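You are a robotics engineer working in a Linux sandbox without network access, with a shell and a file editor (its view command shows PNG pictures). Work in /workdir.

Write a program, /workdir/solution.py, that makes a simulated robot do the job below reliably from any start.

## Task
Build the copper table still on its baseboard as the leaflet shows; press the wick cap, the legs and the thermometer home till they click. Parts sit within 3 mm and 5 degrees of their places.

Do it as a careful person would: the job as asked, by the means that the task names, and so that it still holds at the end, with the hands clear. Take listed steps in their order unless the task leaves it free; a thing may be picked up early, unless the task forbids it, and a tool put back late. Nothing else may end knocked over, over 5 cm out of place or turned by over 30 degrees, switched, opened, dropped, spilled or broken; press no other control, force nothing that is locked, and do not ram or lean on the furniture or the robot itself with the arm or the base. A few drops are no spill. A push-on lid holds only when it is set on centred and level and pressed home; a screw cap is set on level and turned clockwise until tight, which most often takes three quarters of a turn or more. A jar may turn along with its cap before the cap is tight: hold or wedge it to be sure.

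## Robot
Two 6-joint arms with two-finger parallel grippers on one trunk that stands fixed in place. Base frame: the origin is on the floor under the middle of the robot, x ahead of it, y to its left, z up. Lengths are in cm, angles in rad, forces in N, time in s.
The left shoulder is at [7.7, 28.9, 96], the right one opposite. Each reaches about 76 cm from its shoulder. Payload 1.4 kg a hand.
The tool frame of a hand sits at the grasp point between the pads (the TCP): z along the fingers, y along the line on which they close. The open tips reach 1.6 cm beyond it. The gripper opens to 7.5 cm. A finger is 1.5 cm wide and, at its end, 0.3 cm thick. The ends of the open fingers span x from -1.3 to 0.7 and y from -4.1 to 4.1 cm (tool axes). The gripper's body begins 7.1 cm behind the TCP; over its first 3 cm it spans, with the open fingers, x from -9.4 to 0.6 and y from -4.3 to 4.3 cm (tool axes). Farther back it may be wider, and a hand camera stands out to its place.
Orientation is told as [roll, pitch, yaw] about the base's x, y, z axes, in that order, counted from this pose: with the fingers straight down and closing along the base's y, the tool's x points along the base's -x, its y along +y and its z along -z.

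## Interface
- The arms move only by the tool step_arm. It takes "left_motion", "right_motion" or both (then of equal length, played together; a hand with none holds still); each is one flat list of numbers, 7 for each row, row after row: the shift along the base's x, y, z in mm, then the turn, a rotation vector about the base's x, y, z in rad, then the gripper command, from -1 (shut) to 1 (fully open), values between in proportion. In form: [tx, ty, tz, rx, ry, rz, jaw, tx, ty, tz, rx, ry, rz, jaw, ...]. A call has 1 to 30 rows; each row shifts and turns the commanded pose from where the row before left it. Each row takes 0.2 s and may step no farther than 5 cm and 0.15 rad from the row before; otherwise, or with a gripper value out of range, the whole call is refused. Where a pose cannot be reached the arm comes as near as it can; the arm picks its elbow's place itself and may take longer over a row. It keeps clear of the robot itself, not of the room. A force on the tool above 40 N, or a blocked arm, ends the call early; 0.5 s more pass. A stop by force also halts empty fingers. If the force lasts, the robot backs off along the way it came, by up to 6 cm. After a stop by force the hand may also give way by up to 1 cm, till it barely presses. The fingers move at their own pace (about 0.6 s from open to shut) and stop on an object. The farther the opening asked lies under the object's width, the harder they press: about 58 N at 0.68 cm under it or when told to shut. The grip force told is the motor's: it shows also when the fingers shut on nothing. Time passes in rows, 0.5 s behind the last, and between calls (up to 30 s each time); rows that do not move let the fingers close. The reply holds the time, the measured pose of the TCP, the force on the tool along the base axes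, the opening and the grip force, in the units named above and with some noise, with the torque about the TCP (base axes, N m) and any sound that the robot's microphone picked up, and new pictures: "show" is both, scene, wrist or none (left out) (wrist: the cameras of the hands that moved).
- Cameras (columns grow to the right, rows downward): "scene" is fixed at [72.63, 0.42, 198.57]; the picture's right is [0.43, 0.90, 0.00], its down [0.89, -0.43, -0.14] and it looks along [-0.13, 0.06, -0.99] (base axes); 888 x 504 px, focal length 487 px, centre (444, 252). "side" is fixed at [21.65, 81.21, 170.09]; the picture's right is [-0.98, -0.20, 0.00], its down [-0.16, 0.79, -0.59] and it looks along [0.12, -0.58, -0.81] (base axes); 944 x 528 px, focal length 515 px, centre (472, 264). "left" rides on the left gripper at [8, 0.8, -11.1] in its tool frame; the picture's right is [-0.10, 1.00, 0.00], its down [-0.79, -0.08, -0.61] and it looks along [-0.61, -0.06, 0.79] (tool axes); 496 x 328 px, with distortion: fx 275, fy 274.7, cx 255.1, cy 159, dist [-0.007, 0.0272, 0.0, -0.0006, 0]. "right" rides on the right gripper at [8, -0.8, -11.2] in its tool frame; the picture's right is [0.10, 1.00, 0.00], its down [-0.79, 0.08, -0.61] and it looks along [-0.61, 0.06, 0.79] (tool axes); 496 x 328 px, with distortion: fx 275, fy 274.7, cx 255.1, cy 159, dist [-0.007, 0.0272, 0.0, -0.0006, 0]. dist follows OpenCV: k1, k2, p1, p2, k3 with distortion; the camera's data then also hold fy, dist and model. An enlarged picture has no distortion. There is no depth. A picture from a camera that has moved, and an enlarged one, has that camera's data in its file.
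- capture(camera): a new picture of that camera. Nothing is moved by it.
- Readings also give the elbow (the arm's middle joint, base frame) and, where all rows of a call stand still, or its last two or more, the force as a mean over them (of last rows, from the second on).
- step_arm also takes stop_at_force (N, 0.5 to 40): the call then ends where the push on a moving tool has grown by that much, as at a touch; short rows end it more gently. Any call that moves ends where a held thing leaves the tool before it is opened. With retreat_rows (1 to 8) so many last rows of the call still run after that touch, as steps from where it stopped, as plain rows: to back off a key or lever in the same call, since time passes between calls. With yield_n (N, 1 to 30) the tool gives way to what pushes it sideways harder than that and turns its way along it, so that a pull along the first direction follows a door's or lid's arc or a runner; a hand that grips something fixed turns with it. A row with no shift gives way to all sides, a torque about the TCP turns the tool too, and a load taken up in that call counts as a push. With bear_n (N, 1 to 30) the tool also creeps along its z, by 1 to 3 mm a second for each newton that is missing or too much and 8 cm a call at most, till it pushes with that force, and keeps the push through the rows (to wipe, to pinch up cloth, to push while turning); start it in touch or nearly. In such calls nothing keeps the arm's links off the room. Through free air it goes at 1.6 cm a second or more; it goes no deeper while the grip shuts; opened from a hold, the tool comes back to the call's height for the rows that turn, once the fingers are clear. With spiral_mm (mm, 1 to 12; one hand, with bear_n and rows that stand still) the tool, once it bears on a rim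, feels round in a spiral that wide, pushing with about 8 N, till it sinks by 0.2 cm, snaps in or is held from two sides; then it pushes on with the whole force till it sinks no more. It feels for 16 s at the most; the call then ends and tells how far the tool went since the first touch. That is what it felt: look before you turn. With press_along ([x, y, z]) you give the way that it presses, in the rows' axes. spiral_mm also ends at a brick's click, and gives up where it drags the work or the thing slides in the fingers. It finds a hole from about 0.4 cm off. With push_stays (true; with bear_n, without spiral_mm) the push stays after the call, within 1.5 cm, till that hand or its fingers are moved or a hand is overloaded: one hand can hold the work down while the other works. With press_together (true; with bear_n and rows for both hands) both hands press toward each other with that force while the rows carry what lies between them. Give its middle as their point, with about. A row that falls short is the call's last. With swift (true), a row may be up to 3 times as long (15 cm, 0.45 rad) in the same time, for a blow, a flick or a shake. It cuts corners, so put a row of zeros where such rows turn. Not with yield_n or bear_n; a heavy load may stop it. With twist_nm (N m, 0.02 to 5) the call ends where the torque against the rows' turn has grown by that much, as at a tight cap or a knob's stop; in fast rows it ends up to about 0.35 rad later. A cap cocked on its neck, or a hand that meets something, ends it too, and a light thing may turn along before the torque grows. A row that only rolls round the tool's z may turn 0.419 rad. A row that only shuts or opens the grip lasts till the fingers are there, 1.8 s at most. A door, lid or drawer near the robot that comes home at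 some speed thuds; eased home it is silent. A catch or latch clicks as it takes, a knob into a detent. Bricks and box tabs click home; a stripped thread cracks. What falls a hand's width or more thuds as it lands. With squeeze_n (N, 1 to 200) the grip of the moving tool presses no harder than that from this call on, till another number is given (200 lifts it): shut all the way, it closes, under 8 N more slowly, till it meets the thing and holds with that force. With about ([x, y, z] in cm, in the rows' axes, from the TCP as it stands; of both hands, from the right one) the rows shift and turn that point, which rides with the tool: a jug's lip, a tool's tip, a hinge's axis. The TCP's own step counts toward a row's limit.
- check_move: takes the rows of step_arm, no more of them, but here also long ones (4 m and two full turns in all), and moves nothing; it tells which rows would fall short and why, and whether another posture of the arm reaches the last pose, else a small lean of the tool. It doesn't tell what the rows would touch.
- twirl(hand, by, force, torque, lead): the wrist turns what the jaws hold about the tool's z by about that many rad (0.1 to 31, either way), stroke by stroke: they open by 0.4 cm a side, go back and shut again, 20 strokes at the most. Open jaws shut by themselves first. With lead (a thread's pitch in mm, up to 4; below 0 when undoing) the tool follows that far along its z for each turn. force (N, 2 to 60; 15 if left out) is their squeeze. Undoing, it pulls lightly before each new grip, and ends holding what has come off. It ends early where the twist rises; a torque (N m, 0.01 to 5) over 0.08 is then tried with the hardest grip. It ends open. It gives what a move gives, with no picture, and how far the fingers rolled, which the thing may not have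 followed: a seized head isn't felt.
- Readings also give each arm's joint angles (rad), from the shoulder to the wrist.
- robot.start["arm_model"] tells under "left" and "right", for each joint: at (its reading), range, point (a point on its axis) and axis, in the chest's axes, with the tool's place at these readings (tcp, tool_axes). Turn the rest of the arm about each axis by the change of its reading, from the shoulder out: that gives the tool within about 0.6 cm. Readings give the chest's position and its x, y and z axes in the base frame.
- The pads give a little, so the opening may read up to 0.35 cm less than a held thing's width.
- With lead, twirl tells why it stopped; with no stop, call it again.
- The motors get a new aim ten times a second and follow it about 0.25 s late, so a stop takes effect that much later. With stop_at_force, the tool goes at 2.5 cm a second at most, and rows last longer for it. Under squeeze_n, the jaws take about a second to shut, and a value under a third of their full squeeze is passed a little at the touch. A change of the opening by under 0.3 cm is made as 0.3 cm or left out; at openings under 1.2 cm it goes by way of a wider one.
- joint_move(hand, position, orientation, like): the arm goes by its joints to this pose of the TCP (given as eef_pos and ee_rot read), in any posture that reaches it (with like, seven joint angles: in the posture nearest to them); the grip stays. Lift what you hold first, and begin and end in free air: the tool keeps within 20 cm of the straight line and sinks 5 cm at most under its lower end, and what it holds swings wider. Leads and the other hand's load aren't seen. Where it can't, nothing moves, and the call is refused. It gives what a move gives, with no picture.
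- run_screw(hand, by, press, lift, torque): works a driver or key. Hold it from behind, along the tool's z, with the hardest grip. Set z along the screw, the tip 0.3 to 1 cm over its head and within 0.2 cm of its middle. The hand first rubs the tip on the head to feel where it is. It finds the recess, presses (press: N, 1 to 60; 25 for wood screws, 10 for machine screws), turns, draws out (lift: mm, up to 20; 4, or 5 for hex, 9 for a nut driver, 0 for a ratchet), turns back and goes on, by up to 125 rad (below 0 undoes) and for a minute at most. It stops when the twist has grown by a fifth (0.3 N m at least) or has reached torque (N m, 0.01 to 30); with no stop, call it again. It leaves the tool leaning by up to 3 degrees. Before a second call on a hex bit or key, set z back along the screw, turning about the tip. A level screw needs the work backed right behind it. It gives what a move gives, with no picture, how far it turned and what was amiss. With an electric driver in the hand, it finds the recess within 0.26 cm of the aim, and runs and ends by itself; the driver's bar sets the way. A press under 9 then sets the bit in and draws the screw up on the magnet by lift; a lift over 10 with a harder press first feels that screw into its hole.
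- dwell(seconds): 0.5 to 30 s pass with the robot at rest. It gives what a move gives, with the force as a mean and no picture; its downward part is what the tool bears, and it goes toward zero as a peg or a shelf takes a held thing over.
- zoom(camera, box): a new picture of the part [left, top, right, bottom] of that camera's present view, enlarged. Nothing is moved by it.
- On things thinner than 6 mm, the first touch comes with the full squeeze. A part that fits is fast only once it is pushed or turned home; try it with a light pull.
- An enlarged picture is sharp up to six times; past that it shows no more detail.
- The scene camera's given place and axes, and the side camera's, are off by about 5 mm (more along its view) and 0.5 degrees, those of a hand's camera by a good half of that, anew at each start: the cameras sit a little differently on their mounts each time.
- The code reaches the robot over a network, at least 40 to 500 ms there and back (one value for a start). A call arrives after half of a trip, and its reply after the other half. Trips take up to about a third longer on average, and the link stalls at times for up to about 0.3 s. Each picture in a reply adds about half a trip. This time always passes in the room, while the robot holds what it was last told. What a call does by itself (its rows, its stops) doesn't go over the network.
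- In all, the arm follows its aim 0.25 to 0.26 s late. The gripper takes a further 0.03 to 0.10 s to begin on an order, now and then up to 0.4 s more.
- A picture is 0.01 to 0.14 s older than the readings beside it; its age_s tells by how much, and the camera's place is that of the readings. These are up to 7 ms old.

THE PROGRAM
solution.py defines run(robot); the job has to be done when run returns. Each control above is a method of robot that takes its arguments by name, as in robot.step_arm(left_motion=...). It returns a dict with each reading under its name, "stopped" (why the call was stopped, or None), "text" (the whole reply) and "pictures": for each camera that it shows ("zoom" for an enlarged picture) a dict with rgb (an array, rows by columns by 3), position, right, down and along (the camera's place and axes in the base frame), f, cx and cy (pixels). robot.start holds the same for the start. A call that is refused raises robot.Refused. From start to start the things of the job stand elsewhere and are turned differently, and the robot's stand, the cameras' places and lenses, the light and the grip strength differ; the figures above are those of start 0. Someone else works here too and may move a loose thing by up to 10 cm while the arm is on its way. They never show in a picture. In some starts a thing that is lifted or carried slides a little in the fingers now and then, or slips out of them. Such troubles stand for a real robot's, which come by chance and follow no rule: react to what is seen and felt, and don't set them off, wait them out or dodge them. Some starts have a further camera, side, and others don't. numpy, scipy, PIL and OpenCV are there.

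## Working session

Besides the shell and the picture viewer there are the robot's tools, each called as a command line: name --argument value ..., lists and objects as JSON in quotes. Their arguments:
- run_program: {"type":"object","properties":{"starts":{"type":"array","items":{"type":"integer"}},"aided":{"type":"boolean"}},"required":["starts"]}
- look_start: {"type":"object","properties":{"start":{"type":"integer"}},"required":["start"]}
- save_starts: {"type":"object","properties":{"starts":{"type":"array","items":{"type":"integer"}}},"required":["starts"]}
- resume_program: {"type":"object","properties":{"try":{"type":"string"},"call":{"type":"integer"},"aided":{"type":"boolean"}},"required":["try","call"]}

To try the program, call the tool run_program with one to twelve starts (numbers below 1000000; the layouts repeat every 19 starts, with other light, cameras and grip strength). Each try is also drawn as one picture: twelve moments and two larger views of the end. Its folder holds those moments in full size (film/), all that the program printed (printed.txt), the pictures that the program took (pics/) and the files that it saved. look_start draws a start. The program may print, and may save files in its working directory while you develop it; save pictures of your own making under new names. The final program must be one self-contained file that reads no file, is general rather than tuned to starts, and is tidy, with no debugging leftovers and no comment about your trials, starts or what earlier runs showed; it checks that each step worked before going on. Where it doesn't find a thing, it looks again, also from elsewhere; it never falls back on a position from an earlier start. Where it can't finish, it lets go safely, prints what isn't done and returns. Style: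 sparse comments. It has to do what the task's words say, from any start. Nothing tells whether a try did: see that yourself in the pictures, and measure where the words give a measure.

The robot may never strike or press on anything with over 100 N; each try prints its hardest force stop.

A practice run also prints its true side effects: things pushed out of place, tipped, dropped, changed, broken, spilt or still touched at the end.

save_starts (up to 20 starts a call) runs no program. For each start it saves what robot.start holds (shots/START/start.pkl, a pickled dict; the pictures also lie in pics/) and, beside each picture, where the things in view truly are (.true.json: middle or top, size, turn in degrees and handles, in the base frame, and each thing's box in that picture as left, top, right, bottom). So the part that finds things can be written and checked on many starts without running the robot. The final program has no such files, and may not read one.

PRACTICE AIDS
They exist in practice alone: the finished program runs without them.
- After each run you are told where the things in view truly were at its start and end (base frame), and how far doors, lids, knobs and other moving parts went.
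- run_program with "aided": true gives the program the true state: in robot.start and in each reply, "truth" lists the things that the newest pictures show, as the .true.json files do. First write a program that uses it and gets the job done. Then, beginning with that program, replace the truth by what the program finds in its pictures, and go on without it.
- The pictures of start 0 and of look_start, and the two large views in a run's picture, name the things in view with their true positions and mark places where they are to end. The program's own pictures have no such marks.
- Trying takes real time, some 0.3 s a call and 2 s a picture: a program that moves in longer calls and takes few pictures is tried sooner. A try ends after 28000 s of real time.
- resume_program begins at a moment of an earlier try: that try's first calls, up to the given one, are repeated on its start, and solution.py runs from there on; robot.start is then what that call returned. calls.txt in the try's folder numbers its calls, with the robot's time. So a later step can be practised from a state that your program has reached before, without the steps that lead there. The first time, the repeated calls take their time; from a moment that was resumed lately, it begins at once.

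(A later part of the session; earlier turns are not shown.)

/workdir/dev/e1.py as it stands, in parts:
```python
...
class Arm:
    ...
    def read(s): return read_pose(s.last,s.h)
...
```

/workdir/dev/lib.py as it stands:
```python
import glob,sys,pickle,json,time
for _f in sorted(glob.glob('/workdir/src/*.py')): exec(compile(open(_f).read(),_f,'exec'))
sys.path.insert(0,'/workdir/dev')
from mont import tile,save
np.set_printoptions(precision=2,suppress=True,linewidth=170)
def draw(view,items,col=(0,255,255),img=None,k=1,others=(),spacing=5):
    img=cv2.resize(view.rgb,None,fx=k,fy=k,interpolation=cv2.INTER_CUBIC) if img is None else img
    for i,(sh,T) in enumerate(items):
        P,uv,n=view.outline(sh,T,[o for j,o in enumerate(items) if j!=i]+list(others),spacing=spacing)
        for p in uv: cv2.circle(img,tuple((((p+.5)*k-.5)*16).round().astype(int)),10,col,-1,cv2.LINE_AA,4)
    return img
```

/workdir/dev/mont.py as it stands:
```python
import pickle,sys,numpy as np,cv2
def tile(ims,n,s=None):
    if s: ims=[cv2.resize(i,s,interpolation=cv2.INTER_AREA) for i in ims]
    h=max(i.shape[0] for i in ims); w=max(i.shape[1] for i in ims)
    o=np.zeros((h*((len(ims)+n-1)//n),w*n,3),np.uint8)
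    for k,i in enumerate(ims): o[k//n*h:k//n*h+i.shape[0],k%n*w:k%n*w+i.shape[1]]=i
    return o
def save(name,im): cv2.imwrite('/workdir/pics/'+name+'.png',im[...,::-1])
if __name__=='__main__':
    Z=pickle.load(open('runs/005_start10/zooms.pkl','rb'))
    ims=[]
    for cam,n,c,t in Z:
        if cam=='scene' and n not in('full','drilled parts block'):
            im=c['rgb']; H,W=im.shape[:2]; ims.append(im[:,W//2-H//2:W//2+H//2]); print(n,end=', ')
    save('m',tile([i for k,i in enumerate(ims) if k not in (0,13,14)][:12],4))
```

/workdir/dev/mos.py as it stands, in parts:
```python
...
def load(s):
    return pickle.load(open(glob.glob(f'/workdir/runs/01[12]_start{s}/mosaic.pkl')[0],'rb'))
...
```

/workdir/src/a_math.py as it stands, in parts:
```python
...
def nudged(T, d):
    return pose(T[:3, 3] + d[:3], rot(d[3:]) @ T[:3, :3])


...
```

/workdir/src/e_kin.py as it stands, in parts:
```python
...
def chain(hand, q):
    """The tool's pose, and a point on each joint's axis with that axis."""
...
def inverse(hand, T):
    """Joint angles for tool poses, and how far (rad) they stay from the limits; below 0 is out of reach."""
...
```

run_program --starts '[3,7,11,15]' --aided true

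```text
start 3: the program ran to its end; ended at 250 s after 176 calls; force stops 2, the hardest at 40 N; side effects: none; picture: runs/014_start3/film.png
truly, at the start (base frame, cm): still baseboard middle [53.0, 5.0, 78.4], turned -90.0 degrees; spirit burner middle [38.0, 13.6, 75.8], turned -131.0 degrees; stand ring middle [52.2, 38.6, 75.9], turned -73.0 degrees; copper boiler middle [36.1, 46.4, 78.4], turned -6.0 degrees; herb sieve middle [33.1, 25.5, 76.8], turned -3.0 degrees; onion head middle [45.9, -27.2, 78.9], turned -86.0 degrees; receiving glass middle [36.7, -1.6, 76.3], turned -38.0 degrees; copper cooler middle [34.2, -20.7, 77.9], turned 25.0 degrees; copper coil middle [72.2, -36.8, 76.6], turned 3.0 degrees; wick cap middle [66.8, 8.1, 75.3], turned 5.0 degrees; stand leg middle [56.4, -21.8, 79.6], turned -88.0 degrees; stand leg middle [56.5, -25.3, 79.6], turned -88.0 degrees; stand leg middle [56.6, -28.8, 79.6], turned -88.0 degrees; dial thermometer middle [65.4, -2.0, 75.8], turned 131.0 degrees; ring rest middle [52.2, 38.6, 74.9], turned -93.0 degrees; drilled parts block middle [56.7, -31.0, 75.1], turned -88.0 degrees
truly, at the end (base frame, cm): still baseboard middle [53.0, 5.0, 78.4], turned -90.0 degrees; spirit burner middle [38.0, 13.6, 75.8], turned -131.0 degrees; stand ring middle [52.2, 38.6, 75.9], turned -73.0 degrees; copper boiler middle [36.1, 46.4, 78.4], turned -6.0 degrees; herb sieve middle [33.1, 25.5, 76.8], turned -3.0 degrees; onion head middle [45.9, -27.2, 78.9], turned -86.0 degrees; receiving glass middle [36.7, -1.6, 76.3], turned -38.0 degrees; copper cooler middle [34.2, -20.7, 77.9], turned 25.0 degrees; copper coil middle [72.2, -36.8, 76.6], turned 3.0 degrees; wick cap middle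 [66.8, 8.1, 75.3], turned 5.0 degrees; stand leg middle [56.4, -21.8, 79.6], turned -88.0 degrees; stand leg middle [56.5, -25.3, 79.6], turned -88.0 degrees; stand leg middle [56.6, -28.8, 79.6], turned -88.0 degrees; dial thermometer middle [65.4, -2.0, 75.8], turned 131.0 degrees; drilled parts block middle [56.7, -31.0, 75.1], turned -88.0 degrees

start 7: the program crashed; ended at 9 s after 5 calls; force stops 0; side effects: none; picture: runs/014_start7/film.png
truly, at the start (base frame, cm): still baseboard middle [41.4, 1.8, 78.4], turned 83.0 degrees; spirit burner middle [37.9, 26.9, 75.8], turned -15.0 degrees; stand ring middle [54.7, 32.8, 75.9], turned -59.0 degrees; copper boiler middle [33.1, 45.3, 78.4], turned 101.0 degrees; herb sieve middle [27.0, 20.9, 76.8], turned 62.0 degrees; onion head middle [35.4, -28.3, 78.9], turned -121.0 degrees; receiving glass middle [62.5, -8.7, 76.3], turned -31.0 degrees; copper cooler middle [39.2, -45.5, 77.9], turned -80.0 degrees; copper coil middle [44.4, -48.0, 76.6], turned 115.0 degrees; wick cap middle [28.3, 5.1, 75.3], turned -39.0 degrees; stand leg middle [56.0, -22.2, 79.6], turned -93.0 degrees; stand leg middle [55.9, -25.7, 79.6], turned -93.0 degrees; stand leg middle [55.7, -29.2, 79.6], turned -93.0 degrees; dial thermometer middle [69.3, -34.9, 75.8], turned -106.0 degrees; ring rest middle [54.7, 32.8, 74.9], turned -79.0 degrees; drilled parts block middle [55.6, -31.4, 75.1], turned -93.0 degrees
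truly, at the end (base frame, cm): still baseboard middle [41.4, 1.8, 78.4], turned 83.0 degrees; spirit burner middle [37.9, 26.9, 75.8], turned -15.0 degrees; stand ring middle [54.7, 32.8, 75.9], turned -59.0 degrees; copper boiler middle [33.1, 45.3, 78.4], turned 101.0 degrees; herb sieve middle [27.0, 20.9, 76.8], turned 62.0 degrees; onion head middle [35.4, -28.3, 78.9], turned -121.0 degrees; receiving glass middle [62.5, -8.7, 76.3], turned -31.0 degrees; copper cooler middle [39.2, -45.5, 77.9], turned -80.0 degrees; copper coil middle [44.4, -48.0, 76.6], turned 115.0 degrees; wick cap middle [28.3, 5.1, 75.3], turned -39.0 degrees; stand leg middle [56.0, -22.2, 79.6], turned -93.0 degrees; stand leg middle [55.9, -25.7, 79.6], turned -93.0 degrees; stand leg middle [55.7, -29.2, 79.6], turned -93.0 degrees; dial thermometer middle [69.3, -34.9, 75.8], turned -106.0 degrees; safety goggles middle [-32.0, 68.0, 99.7], turned 105.0 degrees
Traceback (most recent call last):
  File "<string>", line 3, in run
  File "<string>", line 5, in aided_survey
  File "<string>", line 30, in from_truth
KeyError: 'safety goggles'

start 11: the program ran to its end; ended at 299 s after 177 calls; force stops 2, the hardest at 40 N; side effects: none; picture: runs/014_start11/film.png
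truly, at the start (base frame, cm): still baseboard middle [50.1, 0.9, 78.4], turned -95.0 degrees; spirit burner middle [36.4, 10.0, 75.8], turned -4.0 degrees; stand ring middle [50.8, 27.8, 75.9], turned -76.0 degrees; copper boiler middle [34.0, 30.2, 78.4], turned 144.0 degrees; herb sieve middle [58.5, 43.8, 76.8], turned -73.0 degrees; onion head middle [43.8, -26.1, 78.9], turned -85.0 degrees; receiving glass middle [34.2, -8.7, 76.3], turned 128.0 degrees; copper cooler middle [32.8, -27.0, 77.9], turned -180.0 degrees; copper coil middle [41.5, -34.6, 76.6], turned -143.0 degrees; wick cap middle [36.7, 0.6, 75.3], turned 129.0 degrees; stand leg middle [54.1, -22.9, 79.6], turned -89.0 degrees; stand leg middle [54.1, -26.4, 79.6], turned -89.0 degrees; stand leg middle [54.2, -29.9, 79.6], turned -89.0 degrees; dial thermometer middle [74.8, -34.7, 75.8], turned -147.0 degrees; ring rest middle [50.8, 27.8, 74.9], turned -96.0 degrees; drilled parts block middle [54.2, -32.1, 75.1], turned -89.0 degrees
truly, at the end (base frame, cm): still baseboard middle [55.2, -0.3, 78.4], turned -88.0 degrees; spirit burner middle [36.4, 10.0, 75.8], turned -4.0 degrees; stand ring middle [50.8, 27.8, 75.9], turned -76.0 degrees; copper boiler middle [34.0, 30.2, 78.4], turned 144.0 degrees; herb sieve middle [58.5, 43.8, 76.8], turned -73.0 degrees; onion head middle [43.8, -26.1, 78.9], turned -85.0 degrees; receiving glass middle [34.2, -8.7, 76.3], turned 128.0 degrees; copper cooler middle [32.8, -27.0, 77.9], turned -180.0 degrees; copper coil middle [41.5, -34.6, 76.6], turned -143.0 degrees; wick cap middle [36.7, 0.6, 75.3], turned 129.0 degrees; stand leg middle [54.1, -22.9, 79.6], turned -89.0 degrees; stand leg middle [54.1, -26.4, 79.6], turned -89.0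 degrees; stand leg middle [54.2, -29.9, 79.6], turned -89.0 degrees; dial thermometer middle [74.8, -34.7, 75.8], turned -147.0 degrees; drilled parts block middle [54.2, -32.1, 75.1], turned -89.0 degrees

start 15: the program ran to its end; ended at 280 s after 179 calls; force stops 2, the hardest at 40 N; side effects: none; picture: runs/014_start15/film.png
truly, at the start (base frame, cm): still baseboard middle [44.3, -4.2, 78.4], turned -98.0 degrees; spirit burner middle [28.3, -1.5, 75.8], turned 100.0 degrees; stand ring middle [42.8, 29.1, 75.9], turned -89.0 degrees; copper boiler middle [25.8, 32.2, 78.4], turned -48.0 degrees; herb sieve middle [44.4, 45.6, 76.8], turned 50.0 degrees; onion head middle [29.4, -41.0, 78.9], turned -176.0 degrees; receiving glass middle [44.0, -33.4, 76.3], turned -162.0 degrees; copper cooler middle [25.8, -22.1, 77.9], turned 35.0 degrees; copper coil middle [65.0, -58.5, 76.6], turned 105.0 degrees; wick cap middle [53.6, 16.4, 75.3], turned 129.0 degrees; stand leg middle [53.5, -30.9, 79.6], turned -90.0 degrees; stand leg middle [53.5, -34.4, 79.6], turned -90.0 degrees; stand leg middle [53.5, -37.9, 79.6], turned -90.0 degrees; dial thermometer middle [57.6, -30.0, 75.8], turned -92.0 degrees; ring rest middle [42.8, 29.1, 74.9], turned -109.0 degrees; drilled parts block middle [53.5, -40.1, 75.1], turned -90.0 degrees
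truly, at the end (base frame, cm): still baseboard middle [44.3, -4.2, 78.4], turned -98.0 degrees; spirit burner middle [28.3, -1.5, 75.8], turned 100.0 degrees; stand ring middle [42.8, 29.1, 75.9], turned -89.0 degrees; copper boiler middle [25.8, 32.2, 78.4], turned -48.0 degrees; herb sieve middle [44.4, 45.6, 76.8], turned 50.0 degrees; onion head middle [29.4, -41.0, 78.9], turned -176.0 degrees; receiving glass middle [44.0, -33.4, 76.3], turned -162.0 degrees; copper cooler middle [25.8, -22.1, 77.9], turned 35.0 degrees; copper coil middle [65.0, -58.5, 76.6], turned 105.0 degrees; wick cap middle [53.6, 16.4, 75.3], turned 129.0 degrees; stand leg middle [53.5, -30.9, 79.6], turned -90.0 degrees; stand leg middle [53.5, -34.4, 79.6], turned -90.0 degrees; stand leg middle [53.5, -37.9, 79.6], turned -90.0 degrees; dial thermometer middle [57.6, -30.0, 75.8], turned -92.0 degrees; drilled parts block middle [53.5, -40.1, 75.1], turned -90.0 degrees
```

```bash
cd /workdir; grep -h -v seek runs/014_start{3,11,15}/log.txt | cut -c1-330; cat > dev/t.py <<'E'
exec(open('/workdir/dev/lib.py').read())
D=pickle.load(open('runs/014_start15/x2.pkl','rb'))['press']
for r in D:
    if r['tag']=='start': cmd=T0=r['read']; print()
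    cmd=nudged(cmd,r['step']); q=inverse('right',r['read'])[0]; dq=inverse('right',cmd)[0]-q
    T,pts,ax=chain('right',q); tau=(np.cross(T[:3,3]-pts,r['F'])/100*ax).sum(1)+ax@r['M']
    print('%-8s'%r['tag'],np.round(gap(T0,r['read'])[:3]*10,1),r['F'],np.round(dq*1e3).astype(int),np.round(-tau,2),'STOP' if r['stopped'] else '')
E
python dev/t.py
```

```text
[27 47s] board moved [-1.2 11.4  0.   0.   0.   1.7]
[76 109s] press at [ 44.97 -39.    75.74] 1.99
[80 113s]    step {'stop_at_force': 8} | None | 
[81 114s]    step {'stop_at_force': 8} | None | 
[120 137s]    step {'stop_at_force': 6} | stopped in row 14 (right hand): the force on the tool changed by as much as was asked; the commanded pose now lies on the row's line, as far along as the tool got | stopped in row 14 (right hand): the force on the tool changed by as much as was asked; the commanded pose now lies on the r
[123 139s] press at [ 53.28 -46.28  75.56] 1.98
[127 143s]    step {'stop_at_force': 8} | None | 
[128 144s]    step {'stop_at_force': 8} | None | 
[136 148s]    step {} | stopped in row 1 (right hand): the force on the tool passed its limit at 40 N (the readings are from after the stop); the commanded pose is now the measured one | stops so far: 1, the hardest at 40 N / stopped in row 1 (right hand): the force on the tool passed its limit at 40 N (the readings are from aft
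[137 149s]    step {} | None | stops so far: 1, the hardest at 40 N
[138 149s]    step {} | None | stops so far: 1, the hardest at 40 N
[139 149s]    step {} | None | stops so far: 1, the hardest at 40 N
[140 150s]    step {} | None | stops so far: 1, the hardest at 40 N
[141 151s]    step {} | None | stops so far: 1, the hardest at 40 N
[142 151s]    step {} | None | stops so far: 1, the hardest at 40 N
[143 152s]    step {} | stopped in row 1 (right hand): the force on the tool passed its limit at 40 N (the readings are from after the stop); the commanded pose is now the measured one | stops so far: 2, the hardest at 40 N / stopped in row 1 (right hand): the force on the tool passed its limit at 40 N (the readings are from aft
[144 152s]    step {} | None | stops so far: 2, the hardest at 40 N
[145 153s]    step {} | None | stops so far: 2, the hardest at 40 N
[146 153s]    step {} | None | stops so far: 2, the hardest at 40 N
[147 154s]    step {} | None | stops so far: 2, the hardest at 40 N
[148 154s]    step {} | None | stops so far: 2, the hardest at 40 N
[149 155s]    step {} | None | stops so far: 2, the hardest at 40 N
[150 155s]    step {} | None | stops so far: 2, the hardest at 40 N
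[151 156s]    step {} | None | stops so far: 2, the hardest at 40 N
[152 156s]    step {} | None | stops so far: 2, the hardest at 40 N
[153 157s]    step {} | None | stops so far: 2, the hardest at 40 N
[154 157s]    step {} | None | stops so far: 2, the hardest at 40 N
[155 158s]    step {} | None | stops so far: 2, the hardest at 40 N
[156 159s]    step {} | None | stops so far: 2, the hardest at 40 N
[157 159s]    step {} | None | stops so far: 2, the hardest at 40 N
[158 160s]    step {} | None | stops so far: 2, the hardest at 40 N
[159 160s]    step {} | None | stops so far: 2, the hardest at 40 N
[160 161s]    step {} | None | stops so far: 2, the hardest at 40 N
[161 161s]    step {} | None | stops so far: 2, the hardest at 40 N
[162 161s]    step {} | None | stops so far: 2, the hardest at 40 N
[163 162s]    step {} | None | stops so far: 2, the hardest at 40 N
[164 163s]    step {} | None | stops so far: 2, the hardest at 40 N
[165 163s]    step {} | None | stops so far: 2, the hardest at 40 N
[166 163s]    step {} | None | stops so far: 2, the hardest at 40 N
[167 164s]    step {} | None | stops so far: 2, the hardest at 40 N
[168 165s]    step {} | None | stops so far: 2, the hardest at 40 N
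[169 165s]    step {} | None | stops so far: 2, the hardest at 40 N
[170 166s]    step {} | None | stops so far: 2, the hardest at 40 N
[171 166s]    step {} | None | stops so far: 2, the hardest at 40 N
[172 167s]    step {} | None | stops so far: 2, the hardest at 40 N
[173 169s]    step {'stop_at_force': 6} | None | stops so far: 2, the hardest at 40 N
[174 170s]    step {} | None | stops so far: 2, the hardest at 40 N
[175 170s]    step {} | None | stops so far: 2, the hardest at 40 N
[176 171s]    step {} | None | stops so far: 2, the hardest at 40 N
[27 51s] board moved [0.7 5.3 0.  0.  0.  1.1]
[50 83s]    step {} | None | left hand out of reach, approached as far as the arm can: row 8 (row 8: the arm would meet the robot's body; short by 1.0 cm and 0.07 rad)
[67 109s]    step {} | None | right hand out of reach, approached as far as the arm can: row 4 (row 4: the arm would meet the robot's body; short by 1.1 cm and 0.035 rad)
[76 122s] press at [ 43.82 -43.02  75.74] 1.98
[80 127s]    step {'stop_at_force': 8} | None | 
[81 128s]    step {'stop_at_force': 8} | None | 
[121 156s]    step {'stop_at_force': 6} | stopped in row 14 (right hand): the force on the tool changed by as much as was asked; the commanded pose now lies on the row's line, as far along as the tool got | stopped in row 14 (right hand): the force on the tool changed by as much as was asked; the commanded pose now lies on the r
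[124 158s] press at [ 52.36 -48.73  75.56] 1.97
[128 162s]    step {'stop_at_force': 8} | None | 
[129 162s]    step {'stop_at_force': 8} | None | 
[137 168s]    step {} | stopped in row 1 (right hand): the force on the tool passed its limit at 40 N (the readings are from after the stop); the commanded pose is now the measured one | stops so far: 1, the hardest at 40 N / stopped in row 1 (right hand): the force on the tool passed its limit at 40 N (the readings are from aft
[138 168s]    step {} | None | stops so far: 1, the hardest at 40 N
[139 169s]    step {} | None | stops so far: 1, the hardest at 40 N
[140 170s]    step {} | None | stops so far: 1, the hardest at 40 N
[141 171s]    step {} | None | stops so far: 1, the hardest at 40 N
[142 171s]    step {} | None | stops so far: 1, the hardest at 40 N
[143 172s]    step {} | None | stops so far: 1, the hardest at 40 N
[144 173s]    step {} | stopped in row 1 (right hand): the force on the tool passed its limit at 40 N (the readings are from after the stop); the commanded pose is now the measured one | stops so far: 2, the hardest at 40 N / stopped in row 1 (right hand): the force on the tool passed its limit at 40 N (the readings are from aft
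[145 174s]    step {} | None | stops so far: 2, the hardest at 40 N
[146 174s]    step {} | None | stops so far: 2, the hardest at 40 N
[147 175s]    step {} | None | stops so far: 2, the hardest at 40 N
[148 176s]    step {} | None | stops so far: 2, the hardest at 40 N
[149 176s]    step {} | None | stops so far: 2, the hardest at 40 N
[150 177s]    step {} | None | stops so far: 2, the hardest at 40 N
[151 177s]    step {} | None | stops so far: 2, the hardest at 40 N
[152 178s]    step {} | None | stops so far: 2, the hardest at 40 N
[153 178s]    step {} | None | stops so far: 2, the hardest at 40 N
[154 179s]    step {} | None | stops so far: 2, the hardest at 40 N
[155 179s]    step {} | None | stops so far: 2, the hardest at 40 N
[156 180s]    step {} | None | stops so far: 2, the hardest at 40 N
[157 181s]    step {} | None | stops so far: 2, the hardest at 40 N
[158 181s]    step {} | None | stops so far: 2, the hardest at 40 N
[159 182s]    step {} | None | stops so far: 2, the hardest at 40 N
[160 182s]    step {} | None | stops so far: 2, the hardest at 40 N
[161 183s]    step {} | None | stops so far: 2, the hardest at 40 N
[162 184s]    step {} | None | stops so far: 2, the hardest at 40 N
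[163 184s]    step {} | None | stops so far: 2, the hardest at 40 N
[164 185s]    step {} | None | stops so far: 2, the hardest at 40 N
[165 185s]    step {} | None | stops so far: 2, the hardest at 40 N
[166 186s]    step {} | None | stops so far: 2, the hardest at 40 N
[167 186s]    step {} | None | stops so far: 2, the hardest at 40 N
[168 187s]    step {} | None | stops so far: 2, the hardest at 40 N
[169 187s]    step {} | None | stops so far: 2, the hardest at 40 N
[170 188s]    step {} | None | stops so far: 2, the hardest at 40 N
[171 189s]    step {} | None | stops so far: 2, the hardest at 40 N
[172 189s]    step {} | None | stops so far: 2, the hardest at 40 N
[173 190s]    step {} | None | stops so far: 2, the hardest at 40 N
[174 192s]    step {'stop_at_force': 6} | None | stops so far: 2, the hardest at 40 N
[175 193s]    step {} | None | stops so far: 2, the hardest at 40 N
[176 193s]    step {} | None | stops so far: 2, the hardest at 40 N
[177 194s]    step {} | None | stops so far: 2, the hardest at 40 N
[29 53s] board moved [-1.1  0.2  0.   0.   0.   0.5]
[57 92s]    step {} | None | right hand out of reach, approached as far as the arm can: row 2 (row 2: the arm would meet the robot's body; short by 1.5 cm and 0.052 rad)
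[59 93s]    step {} | None | right hand out of reach, approached as far as the arm can: row 1 (row 1: the arm would meet the robot's body; short by 0.9 cm and 0.035 rad)
[78 119s] press at [ 45.85 -26.51  75.74] 1.98
[82 123s]    step {'stop_at_force': 8} | None | 
[83 124s]    step {'stop_at_force': 8} | None | 
[123 149s]    step {'stop_at_force': 6} | stopped in row 14 (right hand): the force on the tool changed by as much as was asked; the commanded pose now lies on the row's line, as far along as the tool got | stopped in row 14 (right hand): the force on the tool changed by as much as was asked; the commanded pose now lies on the r
[126 151s] press at [ 47.45 -57.96  75.56] 1.95
[130 155s]    step {'stop_at_force': 8} | None | 
[131 156s]    step {'stop_at_force': 8} | None | 
[140 161s]    step {} | stopped in row 1 (right hand): the force on the tool passed its limit at 40 N (the readings are from after the stop); the commanded pose is now the measured one | stops so far: 1, the hardest at 40 N / stopped in row 1 (right hand): the force on the tool passed its limit at 40 N (the readings are from aft
[141 162s]    step {} | None | stops so far: 1, the hardest at 40 N
[142 163s]    step {} | None | stops so far: 1, the hardest at 40 N
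[143 163s]    step {} | None | stops so far: 1, the hardest at 40 N
[144 164s]    step {} | None | stops so far: 1, the hardest at 40 N
[145 164s]    step {} | None | stops so far: 1, the hardest at 40 N
[146 165s]    step {} | stopped in row 1 (right hand): the force on the tool passed its limit at 40 N (the readings are from after the stop); the commanded pose is now the measured one | stops so far: 2, the hardest at 40 N / stopped in row 1 (right hand): the force on the tool passed its limit at 40 N (the readings are from aft
[147 165s]    step {} | None | stops so far: 2, the hardest at 40 N
[148 166s]    step {} | None | stops so far: 2, the hardest at 40 N
[149 166s]    step {} | None | stops so far: 2, the hardest at 40 N
[150 167s]    step {} | None | stops so far: 2, the hardest at 40 N
[151 168s]    step {} | None | stops so far: 2, the hardest at 40 N
[152 168s]    step {} | None | stops so far: 2, the hardest at 40 N
[153 169s]    step {} | None | stops so far: 2, the hardest at 40 N
[154 169s]    step {} | None | stops so far: 2, the hardest at 40 N
[155 170s]    step {} | None | stops so far: 2, the hardest at 40 N
[156 171s]    step {} | None | stops so far: 2, the hardest at 40 N
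[157 171s]    step {} | None | stops so far: 2, the hardest at 40 N
[158 172s]    step {} | None | stops so far: 2, the hardest at 40 N
[159 172s]    step {} | None | stops so far: 2, the hardest at 40 N
[160 173s]    step {} | None | stops so far: 2, the hardest at 40 N
[161 173s]    step {} | None | stops so far: 2, the hardest at 40 N
[162 174s]    step {} | None | stops so far: 2, the hardest at 40 N
[163 175s]    step {} | None | stops so far: 2, the hardest at 40 N
[164 175s]    step {} | None | stops so far: 2, the hardest at 40 N
[165 176s]    step {} | None | stops so far: 2, the hardest at 40 N
[166 176s]    step {} | None | stops so far: 2, the hardest at 40 N
[167 177s]    step {} | None | stops so far: 2, the hardest at 40 N
[168 177s]    step {} | None | stops so far: 2, the hardest at 40 N
[169 178s]    step {} | None | stops so far: 2, the hardest at 40 N
[170 178s]    step {} | None | stops so far: 2, the hardest at 40 N
[171 179s]    step {} | None | stops so far: 2, the hardest at 40 N
[172 179s]    step {} | None | stops so far: 2, the hardest at 40 N
[173 180s]    step {} | None | stops so far: 2, the hardest at 40 N
[174 180s]    step {} | None | stops so far: 2, the hardest at 40 N
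[175 181s]    step {} | None | stops so far: 2, the hardest at 40 N
[176 183s]    step {'stop_at_force': 6} | None | stops so far: 2, the hardest at 40 N
[177 184s]    step {} | None | stops so far: 2, the hardest at 40 N
[178 184s]    step {} | None | stops so far: 2, the hardest at 40 N
[179 185s]    step {} | None | stops so far: 2, the hardest at 40 N

start    [0. 0. 0.] [4.2, 0.8, -1.0] [0 0 0 0 0 0] [-0.17  0.28  1.38  0.93 -0.06 -0.01] 
free     [ 2.4  0.4 -2.6] [0.1, -0.1, 0.6] [ 0 22 -4  1  0  0] [ 0.07  0.19  0.13  0.   -0.   -0.04] 
free     [  2.7  -0.4 -12.1] [0.3, 1.0, 1.6] [ 2 26 -8  6 -2  4] [-0.34  0.65  0.51  0.14 -0.13 -0.08] 
freestop [  3.   -0.8 -17. ] [0.2, 0.8, 0.3] [ 2 24 -5  2  1  2] [-0.27  0.14  0.16  0.06 -0.12 -0.07] 
freestop [  3.5  -0.4 -22.5] [-0.5, 0.4, 0.5] [ 1 24 -8  9  0  3] [-0.17  0.05 -0.13 -0.14 -0.07 -0.03] 
free     [  3.3  -0.4 -27.1] [-0.1, 0.7, 0.4] [ 1 25 -7  6  0  3] [-0.28  0.12  0.05 -0.01 -0.11 -0.03] 
down     [  3.1  -0.4 -32.2] [-0.1, 1.1, 1.4] [ 1 25 -9  7  0  3] [-0.42  0.51  0.29  0.04 -0.19 -0.07] 
down     [  3.2  -0.4 -36.8] [-0.5, -0.2, 1.2] [ 1 26 -9  5  0  3] [ 0.01  0.32  0.02 -0.1   0.    0.05] 
down     [  3.2  -0.4 -37.2] [-2.5, 0.6, 4.9] [ 1 39 -7 -9  0  3] [-0.32  1.29  0.01 -0.44 -0.11 -0.03] 
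down     [  3.2  -0.7 -37.5] [-2.7, 0.3, 9.5] [  2  52  -5 -24   1   2] [-0.21  2.98  0.93 -0.3  -0.08 -0.02] 
down     [  3.2  -0.9 -37.8] [-3.6, -0.2, 12.3] [  2  65  -4 -38   0   2] [-0.01  3.83  1.14 -0.42  0.01 -0.03] 
down     [  3.2  -0.6 -38.3] [-6.6, 0.5, 14.9] [  2  78  -4 -52   1   1] [-0.43  4.22  0.5  -1.   -0.16 -0.03] 
down     [  3.2  -0.3 -38.6] [-7.8, -0.6, 19.4] [  1  91  -1 -69   0   3] [-0.01  5.7   1.   -1.08 -0.05 -0.03] 
down     [  3.5  -0.5 -38.7] [-10.5, -0.3, 22.5] [  2 105   1 -85   0   3] [-0.21  6.29  0.53 -1.63 -0.08 -0.05] 
out      [  3.8  -0.3 -38.8] [-9.8, -1.4, 23.6] [  2 108  -4 -97  -1   4] [ 0.21  6.8   0.97 -1.56  0.07  0.03] 
in       [  3.7  -1.  -38.6] [-6.3, 0.7, 23.5] [  4 100  12 -99  -2   3] [-0.46  7.43  2.41 -0.73 -0.21 -0.09] 
in       [  3.3  -0.8 -38.6] [-6.2, -0.2, 22.6] [  2  97  17 -86   2   1] [-0.09  7.11  2.27 -0.65 -0.07 -0.07] 
in       [  2.7  -0.9 -38.7] [-5.0, 0.2, 21.7] [  2  97  15 -65   0   2] [-0.17  7.03  2.64 -0.26 -0.07 -0.09] 
out      [  2.7  -0.3 -38.6] [-9.3, -0.1, 20.9] [  1 106  -2 -62   0   2] [-0.27  5.95  0.74 -1.27 -0.1  -0.03] 
out      [  3.1  -0.6 -38.6] [-8.9, -0.7, 21.7] [  2 108  -6 -77  -1   4] [-0.03  6.34  1.05 -1.22 -0.    0.01] 
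side     [  3.1   1.5 -38.6] [-9.8, -1.7, 22.6] [  9 107  -3 -81  -3  11] [ 0.26  6.45  0.81 -1.47  0.07  0.08] 
side     [  3.3  -0.3 -38.6] [-7.5, -0.7, 22.2] [  1 106   0 -85   1   1] [ 0.07  6.82  1.75 -0.89  0.   -0.05] 
side     [  3.4  -1.6 -38.8] [-8.3, 0.4, 20.7] [ -6 105   1 -85  -3  -9] [-0.37  6.03  1.03 -1.21 -0.22 -0.13] 
side     [  3.2   0.6 -38.9] [-9.8, -0.9, 23.5] [  2 104   2 -87  -6   1] [-0.04  6.79  1.01 -1.45 -0.09  0.03] 
turn     [  3.6   0.3 -38.8] [-8.1, -1.4, 21.1] [  3 100   6 -89  -8   3] [ 0.27  6.23  1.13 -1.32  0.03  0.01] 
turn     [  3.6  -0.5 -38.7] [-4.8, -0.4, 22.0] [   4   98   17 -106   -6    2] [ 0.01  7.15  2.65 -0.47 -0.06 -0.04] 
turn     [  3.2  -0.3 -38.7] [-6.9, -1.7, 25.0] [   3  101   14 -106   -4    1] [ 0.44  7.81  2.45 -0.7   0.08  0.01] 
turn     [  3.4   0.  -38.9] [-9.5, -1.5, 22.8] [  2 104   2 -86  -4   2] [ 0.28  6.55  0.93 -1.44  0.09  0.  ] 
turn     [  3.4  -0.9 -38.5] [-6.9, -0.3, 22.3] [ -1 105   3 -89   9  -1] [-0.09  6.89  1.93 -0.85 -0.14 -0.07] 
turn     [  3.4   0.5 -38.6] [-8.2, -1.4, 23.0] [  5 101  10 -97 -13   0] [ 0.24  6.86  1.48 -1.19  0.01  0.02] 
turn     [  3.6   0.4 -38.6] [-6.5, -0.7, 24.3] [  7 100  11 -98 -17   3] [ 0.05  7.66  2.45 -0.77 -0.04 -0.03] 
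turn     [  3.5  -0.6 -38.8] [-7.9, -1.1, 23.2] [ -1 100  11 -98   8   0] [ 0.21  7.01  1.66 -1.1   0.07 -0.03] 
turn     [  3.6   0.3 -38.7] [-7.1, -0.9, 22.9] [  -2  100   12 -100    7  -10] [ 0.22  7.09  1.96 -0.91  0.04 -0.12] 
turn     [  3.6   0.3 -38.7] [-7.5, -0.3, 24.1] [ -1 100  12 -99   0  10] [-0.25  7.4   2.01 -1.   -0.15  0.06] 
rest     [  3.7  -0.3 -38.7] [-7.1, 0.1, 23.2] [  1 100  12 -99  -2  10] [-0.3   7.18  2.02 -0.91 -0.15 -0.03] 
up       [  3.6   0.3 -38.2] [-5.2, -0.2, 17.0] [  0  81  12 -80  -2   9] [-0.16  5.2   1.42 -0.73 -0.07  0.03] 
up       [  3.5   0.8 -37.9] [-3.0, -0.4, 15.4] [ -2  62   9 -58  -2   9] [ 0.01  5.05  1.99 -0.25 -0.03  0.03] 
up       [  3.6   0.4 -37.4] [-1.5, 0.2, 9.9] [ -1  43   8 -38  -2  10] [-0.15  3.36  1.49 -0.03 -0.08 -0.  ] 
up       [  3.6   0.6 -36.9] [1.2, 0.9, 4.9] [ -1  26   4 -14  -2   9] [-0.34  2.02  1.52  0.41 -0.14 -0.02] 
up       [  3.5   0.7 -36.5] [3.4, 0.3, 0.5] [-1  8  0  7 -2  9] [-0.04  0.85  1.5   0.81 -0.03  0.04] 
up       [ -1.3  -0.5 -33.8] [3.5, 1.0, -2.5] [  1   5 -16  17  -1   7] [-0.31 -0.2   0.95  0.78 -0.15 -0.  ] 
up       [ -2.5  -0.5 -27.5] [1.5, 0.2, -1.2] [  0   6 -20  19  -1   7] [-0.02 -0.12  0.39  0.35 -0.02 -0.01] 
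up       [ -5.4  -1.3 -21.7] [-0.2, 0.4, -1.7] [  2   7 -26  16  -3   8] [-0.18 -0.61 -0.4  -0.06 -0.06  0.01] 
up       [ -4.5  -0.4 -15.5] [-0.2, -1.0, -1.9] [ -1   3 -24  18   0   6] [ 0.36 -0.72 -0.51 -0.1   0.15  0.06] 
stop     [  3.9   0.4 -36.6] [-0.7, 0.3, 0.5] [  0 101   2 -80  -1   6] [-0.15  0.01 -0.21 -0.19 -0.12 -0.03] STOP
rest     [  3.9   0.4 -36.6] [0.2, -0.2, 0.2] [  0 101   2 -80  -1   6] [0.09 0.11 0.12 0.05 0.05 0.02] 
up       [  0.2   0.1 -34.5] [-0.8, 0.3, -2.0] [ -1  81  -2 -69  -1   6] [-0.14 -0.89 -0.75 -0.25 -0.06 -0.03] 
up       [ 1.4 -1.   5.1] [0.5, 0.3, -0.9] [  3  66  22 -80  -3   8] [-0.1  -0.21  0.03  0.14 -0.04 -0.01] 

start    [0. 0. 0.] [0.2, 1.8, 1.3] [0 0 0 0 0 0] [-0.74  0.47  0.09  0.03 -0.22 -0.11] 
free     [ 0.8 -0.4 -8.3] [-2.1, 0.1, 1.0] [0 3 1 0 0 0] [ 0.6   0.16 -0.38 -0.2   0.25  0.04] 
free     [  1.4  -0.4 -17.9] [-0.9, -0.5, 0.3] [-1  3  5 -6  1 -1] [ 0.43  0.02 -0.13 -0.08  0.13  0.06] 
freestop [  1.7  -0.9 -22. ] [0.3, 0.5, 0.5] [-1  5  5 -4  3 -1] [-0.3   0.18  0.09  0.02 -0.1  -0.02] 
freestop [  0.8  -0.3 -28.5] [0.0, -0.1, 1.2] [-1  3  5 -9  0  0] [0.04 0.53 0.33 0.14 0.01 0.01] 
free     [  0.9  -1.4 -33.1] [-2.0, 1.4, 2.0] [ 2  2  4 -2 -1  1] [ 0.01  0.51 -0.32 -0.11  0.02 -0.01] 
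down     [  0.3  -0.2 -40.2] [-1.8, 1.1, 2.6] [ 0 -1  4 -6 -1  1] [ 0.03  0.77 -0.1  -0.03  0.01  0.02] 
down     [  0.2  -0.7 -44. ] [-2.5, 0.5, 2.1] [ 1  2  2 -5 -1  1] [ 0.52  0.48 -0.35 -0.15  0.18  0.03] 
down     [  1.3  -1.6 -44.6] [-2.4, 2.2, 5.9] [ 1 13  2 -7  1  0] [-0.2   2.08  0.39  0.25 -0.07 -0.06] 
down     [  2.7  -1.8 -44.9] [-5.4, 3.3, 7.5] [  0  24   0 -11   0   1] [ 0.14  2.25 -0.32 -0.02  0.03 -0.01] 
down     [  4.2  -2.3 -45.3] [-7.9, 5.4, 10.8] [ -1  35  -2 -10  -1   0] [-0.03  3.16 -0.64 -0.08 -0.02 -0.03] 
down     [  5.6  -4.2 -45.6] [-7.4, 4.6, 10.8] [ 1 45 -4 -6  0  0] [ 0.14  3.41 -0.23  0.17  0.04  0.03] 
down     [  7.9  -4.8 -46.2] [-10.4, 7.4, 15.5] [-1 52 -7  4 -1  0] [-0.17  4.81 -0.46  0.21 -0.05 -0.  ] 
down     [ 10.9  -6.3 -44.5] [-0.2, 0.6, 1.4] [-1 65 -8  9 -3  1] [-0.2   0.56  0.2   0.13 -0.06 -0.  ] STOP
down     [ 11.6  -6.1 -44.7] [-2.3, 1.0, 2.5] [ -2  79 -13   3  -1  -1] [ 0.19  0.68 -0.24 -0.04  0.03  0.03] 
down     [ 12.8  -7.4 -45.1] [-3.0, 1.4, 5.3] [ -1  89 -17   8  -3   1] [0.28 1.88 0.27 0.29 0.09 0.01] 
down     [ 13.9  -7.6 -45.5] [-5.2, 3.2, 11.6] [ -2 102 -22   8  -1  -1] [ 0.01  3.21 -0.11 -0.29 -0.06  0.06] 
down     [ 13.7  -7.9 -45.9] [-9.3, 5.6, 15.3] [ -2 118 -25  -7  -2   0] [ 0.25  4.25 -0.65 -0.28  0.05  0.  ] 
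down     [ 13.7  -7.9 -46.6] [-12.3, 7.7, 21.6] [ -2 133 -30 -18  -2   0] [ 0.1   5.47 -1.29 -0.93 -0.05  0.05] 
out      [ 15.7  -8.6 -44.6] [-1.1, 0.6, 1.3] [ -3 144 -47  -9  -1  -1] [ 0.08  0.34 -0.14 -0.04  0.05  0.02] STOP
in       [ 15.5  -8.4 -43.1] [1.3, -1.1, 1.4] [ -2 139 -32  -9  -3   0] [ 0.06  0.46  0.5  -0.04  0.    0.02] 
in       [ 13.2  -7.  -40.7] [2.1, -2.2, 0.8] [ -2 141 -31   0  -2   0] [0.31 0.4  0.8  0.05 0.1  0.06] 
in       [ 10.1  -4.7 -40. ] [1.5, -0.5, 1.0] [ -3 141 -30   5  -2   0] [-0.26  0.27  0.37 -0.08 -0.1   0.02] 
out      [  7.9  -3.8 -43.4] [-1.1, 1.0, 0.5] [ -1 148 -49  -2  -4   1] [-0.12 -0.06 -0.43 -0.17 -0.04 -0.  ] 
out      [ 13.2  -6.4 -40.9] [-3.4, 2.5, 2.0] [ -3 152 -49  -2  -2   0] [-0.12  0.23 -0.93 -0.27 -0.06  0.  ] 
side     [ 14.6  -3.3 -42.2] [-1.3, 0.4, -0.1] [  1 149 -49  -3  -4   4] [ 0.16 -0.29 -0.51 -0.22  0.04  0.03] 
side     [ 13.   -5.1 -42.4] [-0.3, 1.3, 1.0] [ -6 150 -49  -5   2  -3] [-0.44  0.34 -0.03  0.05 -0.14 -0.07] 
side     [ 10.7  -8.7 -42.4] [-0.5, 0.8, 0.5] [ -8 149 -49  -5   3  -7] [-0.2   0.04 -0.21 -0.09 -0.06 -0.01] 
side     [ 12.1  -6.7 -42.4] [0.4, -0.3, 0.0] [ -2 149 -48  -6  -2   0] [-0.01  0.13  0.22  0.11 -0.02 -0.  ] 
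turn     [ 10.5  -7.3 -44.4] [-4.8, 3.8, 4.9] [  2 144 -53   4  -6   1] [-0.2   1.16 -0.89 -0.23 -0.05 -0.05] 
turn     [ 12.4  -7.4 -41.7] [0.7, -1.7, 0.5] [  0 151 -43 -18  -5   1] [0.55 0.54 0.73 0.34 0.21 0.05] 
turn     [ 12.6  -7.6 -40.7] [-1.9, -1.0, 7.5] [  0 157 -38 -35  -6   1] [ 0.85  1.86  0.27 -0.45  0.21  0.12] 
turn     [ 11.1  -6.1 -42.9] [-1.1, 1.4, 0.4] [ -1 149 -56   5  -4   1] [-0.33 -0.13 -0.52 -0.2  -0.15 -0.02] 
turn     [ 11.8  -5.6 -42.9] [-1.5, 0.4, 1.6] [ -7 149 -54   3   8   1] [ 0.23  0.49 -0.09  0.03  0.06  0.04] 
turn     [ 11.7  -5.9 -43. ] [0.1, 0.8, 1.1] [ -1 148 -54   4  -5  -6] [-0.36  0.46  0.19  0.13 -0.14 -0.07] 
turn     [ 11.   -6.7 -43.1] [-0.5, -0.7, -0.2] [  1 148 -55   4  -5  -3] [ 0.42 -0.08 -0.05 -0.02  0.13  0.06] 
turn     [ 11.4  -6.1 -43. ] [0.4, 1.1, 0.8] [ -4 148 -55   5   3   1] [-0.62  0.38  0.18  0.14 -0.2   0.01] 
turn     [ 13.3  -3.5 -42.9] [-1.7, 1.5, 0.9] [-10 149 -54   3   3  -3] [-0.14  0.05 -0.53 -0.16 -0.04 -0.02] 
turn     [ 12.5  -5.1 -43. ] [-1.4, 0.7, 1.0] [ -6 148 -52   0  -1   6] [ 0.1   0.18 -0.3  -0.09  0.02 -0.01] 
rest     [ 12.5  -5.1 -43. ] [-0.8, 0.9, 1.0] [ -5 148 -52   0  -3   8] [-0.17  0.28 -0.13 -0.   -0.06  0.  ] 
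up       [ 11.1  -4.2 -43.9] [1.3, 0.3, -2.0] [ -5 126 -46   8  -3   7] [-0.48 -0.72 -0.18 -0.12 -0.16 -0.07] 
up       [ 11.4  -4.1 -37.2] [1.4, -1.2, -1.9] [ -6 125 -38  -2  -3   7] [ 0.14 -0.5   0.2   0.06  0.06  0.  ] 
up       [ 11.4  -5.2 -30.4] [1.3, -1.4, -2.0] [ -4 122 -31  -6  -2   7] [ 0.25 -0.62  0.1  -0.02  0.1   0.02] 
up       [ 11.8  -5.4 -21.8] [1.0, 0.4, -0.5] [ -4 124 -30  -5  -2   6] [-0.47 -0.1   0.11  0.05 -0.15 -0.02] 
up       [ 12.   -4.8 -15.1] [2.0, -0.8, -2.7] [ -5 122 -26  -8  -2   6] [-0.21 -0.92 -0.04 -0.08 -0.05 -0.01] 
up       [11.8 -5.4 -7.6] [0.3, -0.9, -2.2] [ -4 122 -21 -12  -4   7] [ 0.31 -0.91 -0.39 -0.21  0.12  0.03] 
up       [10.8 -4.5 -2.6] [0.3, -0.1, -1.6] [ -5 118 -19 -17   0   5] [-0.03 -0.67 -0.35 -0.16 -0.   -0.  ] 
up       [10.7 -4.   2.9] [2.0, -0.7, -3.1] [ -5 113 -16 -17  -1   6] [-0.3  -1.14 -0.22 -0.13 -0.11  0.  ] 
up       [10.  -3.8  9. ] [-0.7, 1.2, -1.7] [ -6 111 -15 -17   1   5] [-0.27 -0.93 -0.95 -0.43 -0.07 -0.06] 
stop     [ 10.3  -4.2 -42.5] [-1.1, 1.5, 1.3] [ -4 147 -50 -16  -2   6] [-0.33  0.26 -0.31 -0.1  -0.1  -0.02] 
rest     [ 10.5  -4.  -42.6] [-1.5, 1.2, 1.3] [ -5 146 -51 -11  -1   6] [-0.11  0.22 -0.38 -0.13 -0.01  0.06] 
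up       [ 10.1  -3.1 -42. ] [1.2, -0.3, -1.9] [ -7 117 -40   0   0   6] [-0.24 -0.65 -0.08 -0.08 -0.09  0.01] 
up       [11.9 -4.7  2.1] [1.0, 0.3, -1.5] [ -5 117 -14 -19  -2   6] [-0.44 -0.54 -0.17 -0.06 -0.13  0.02] 
```

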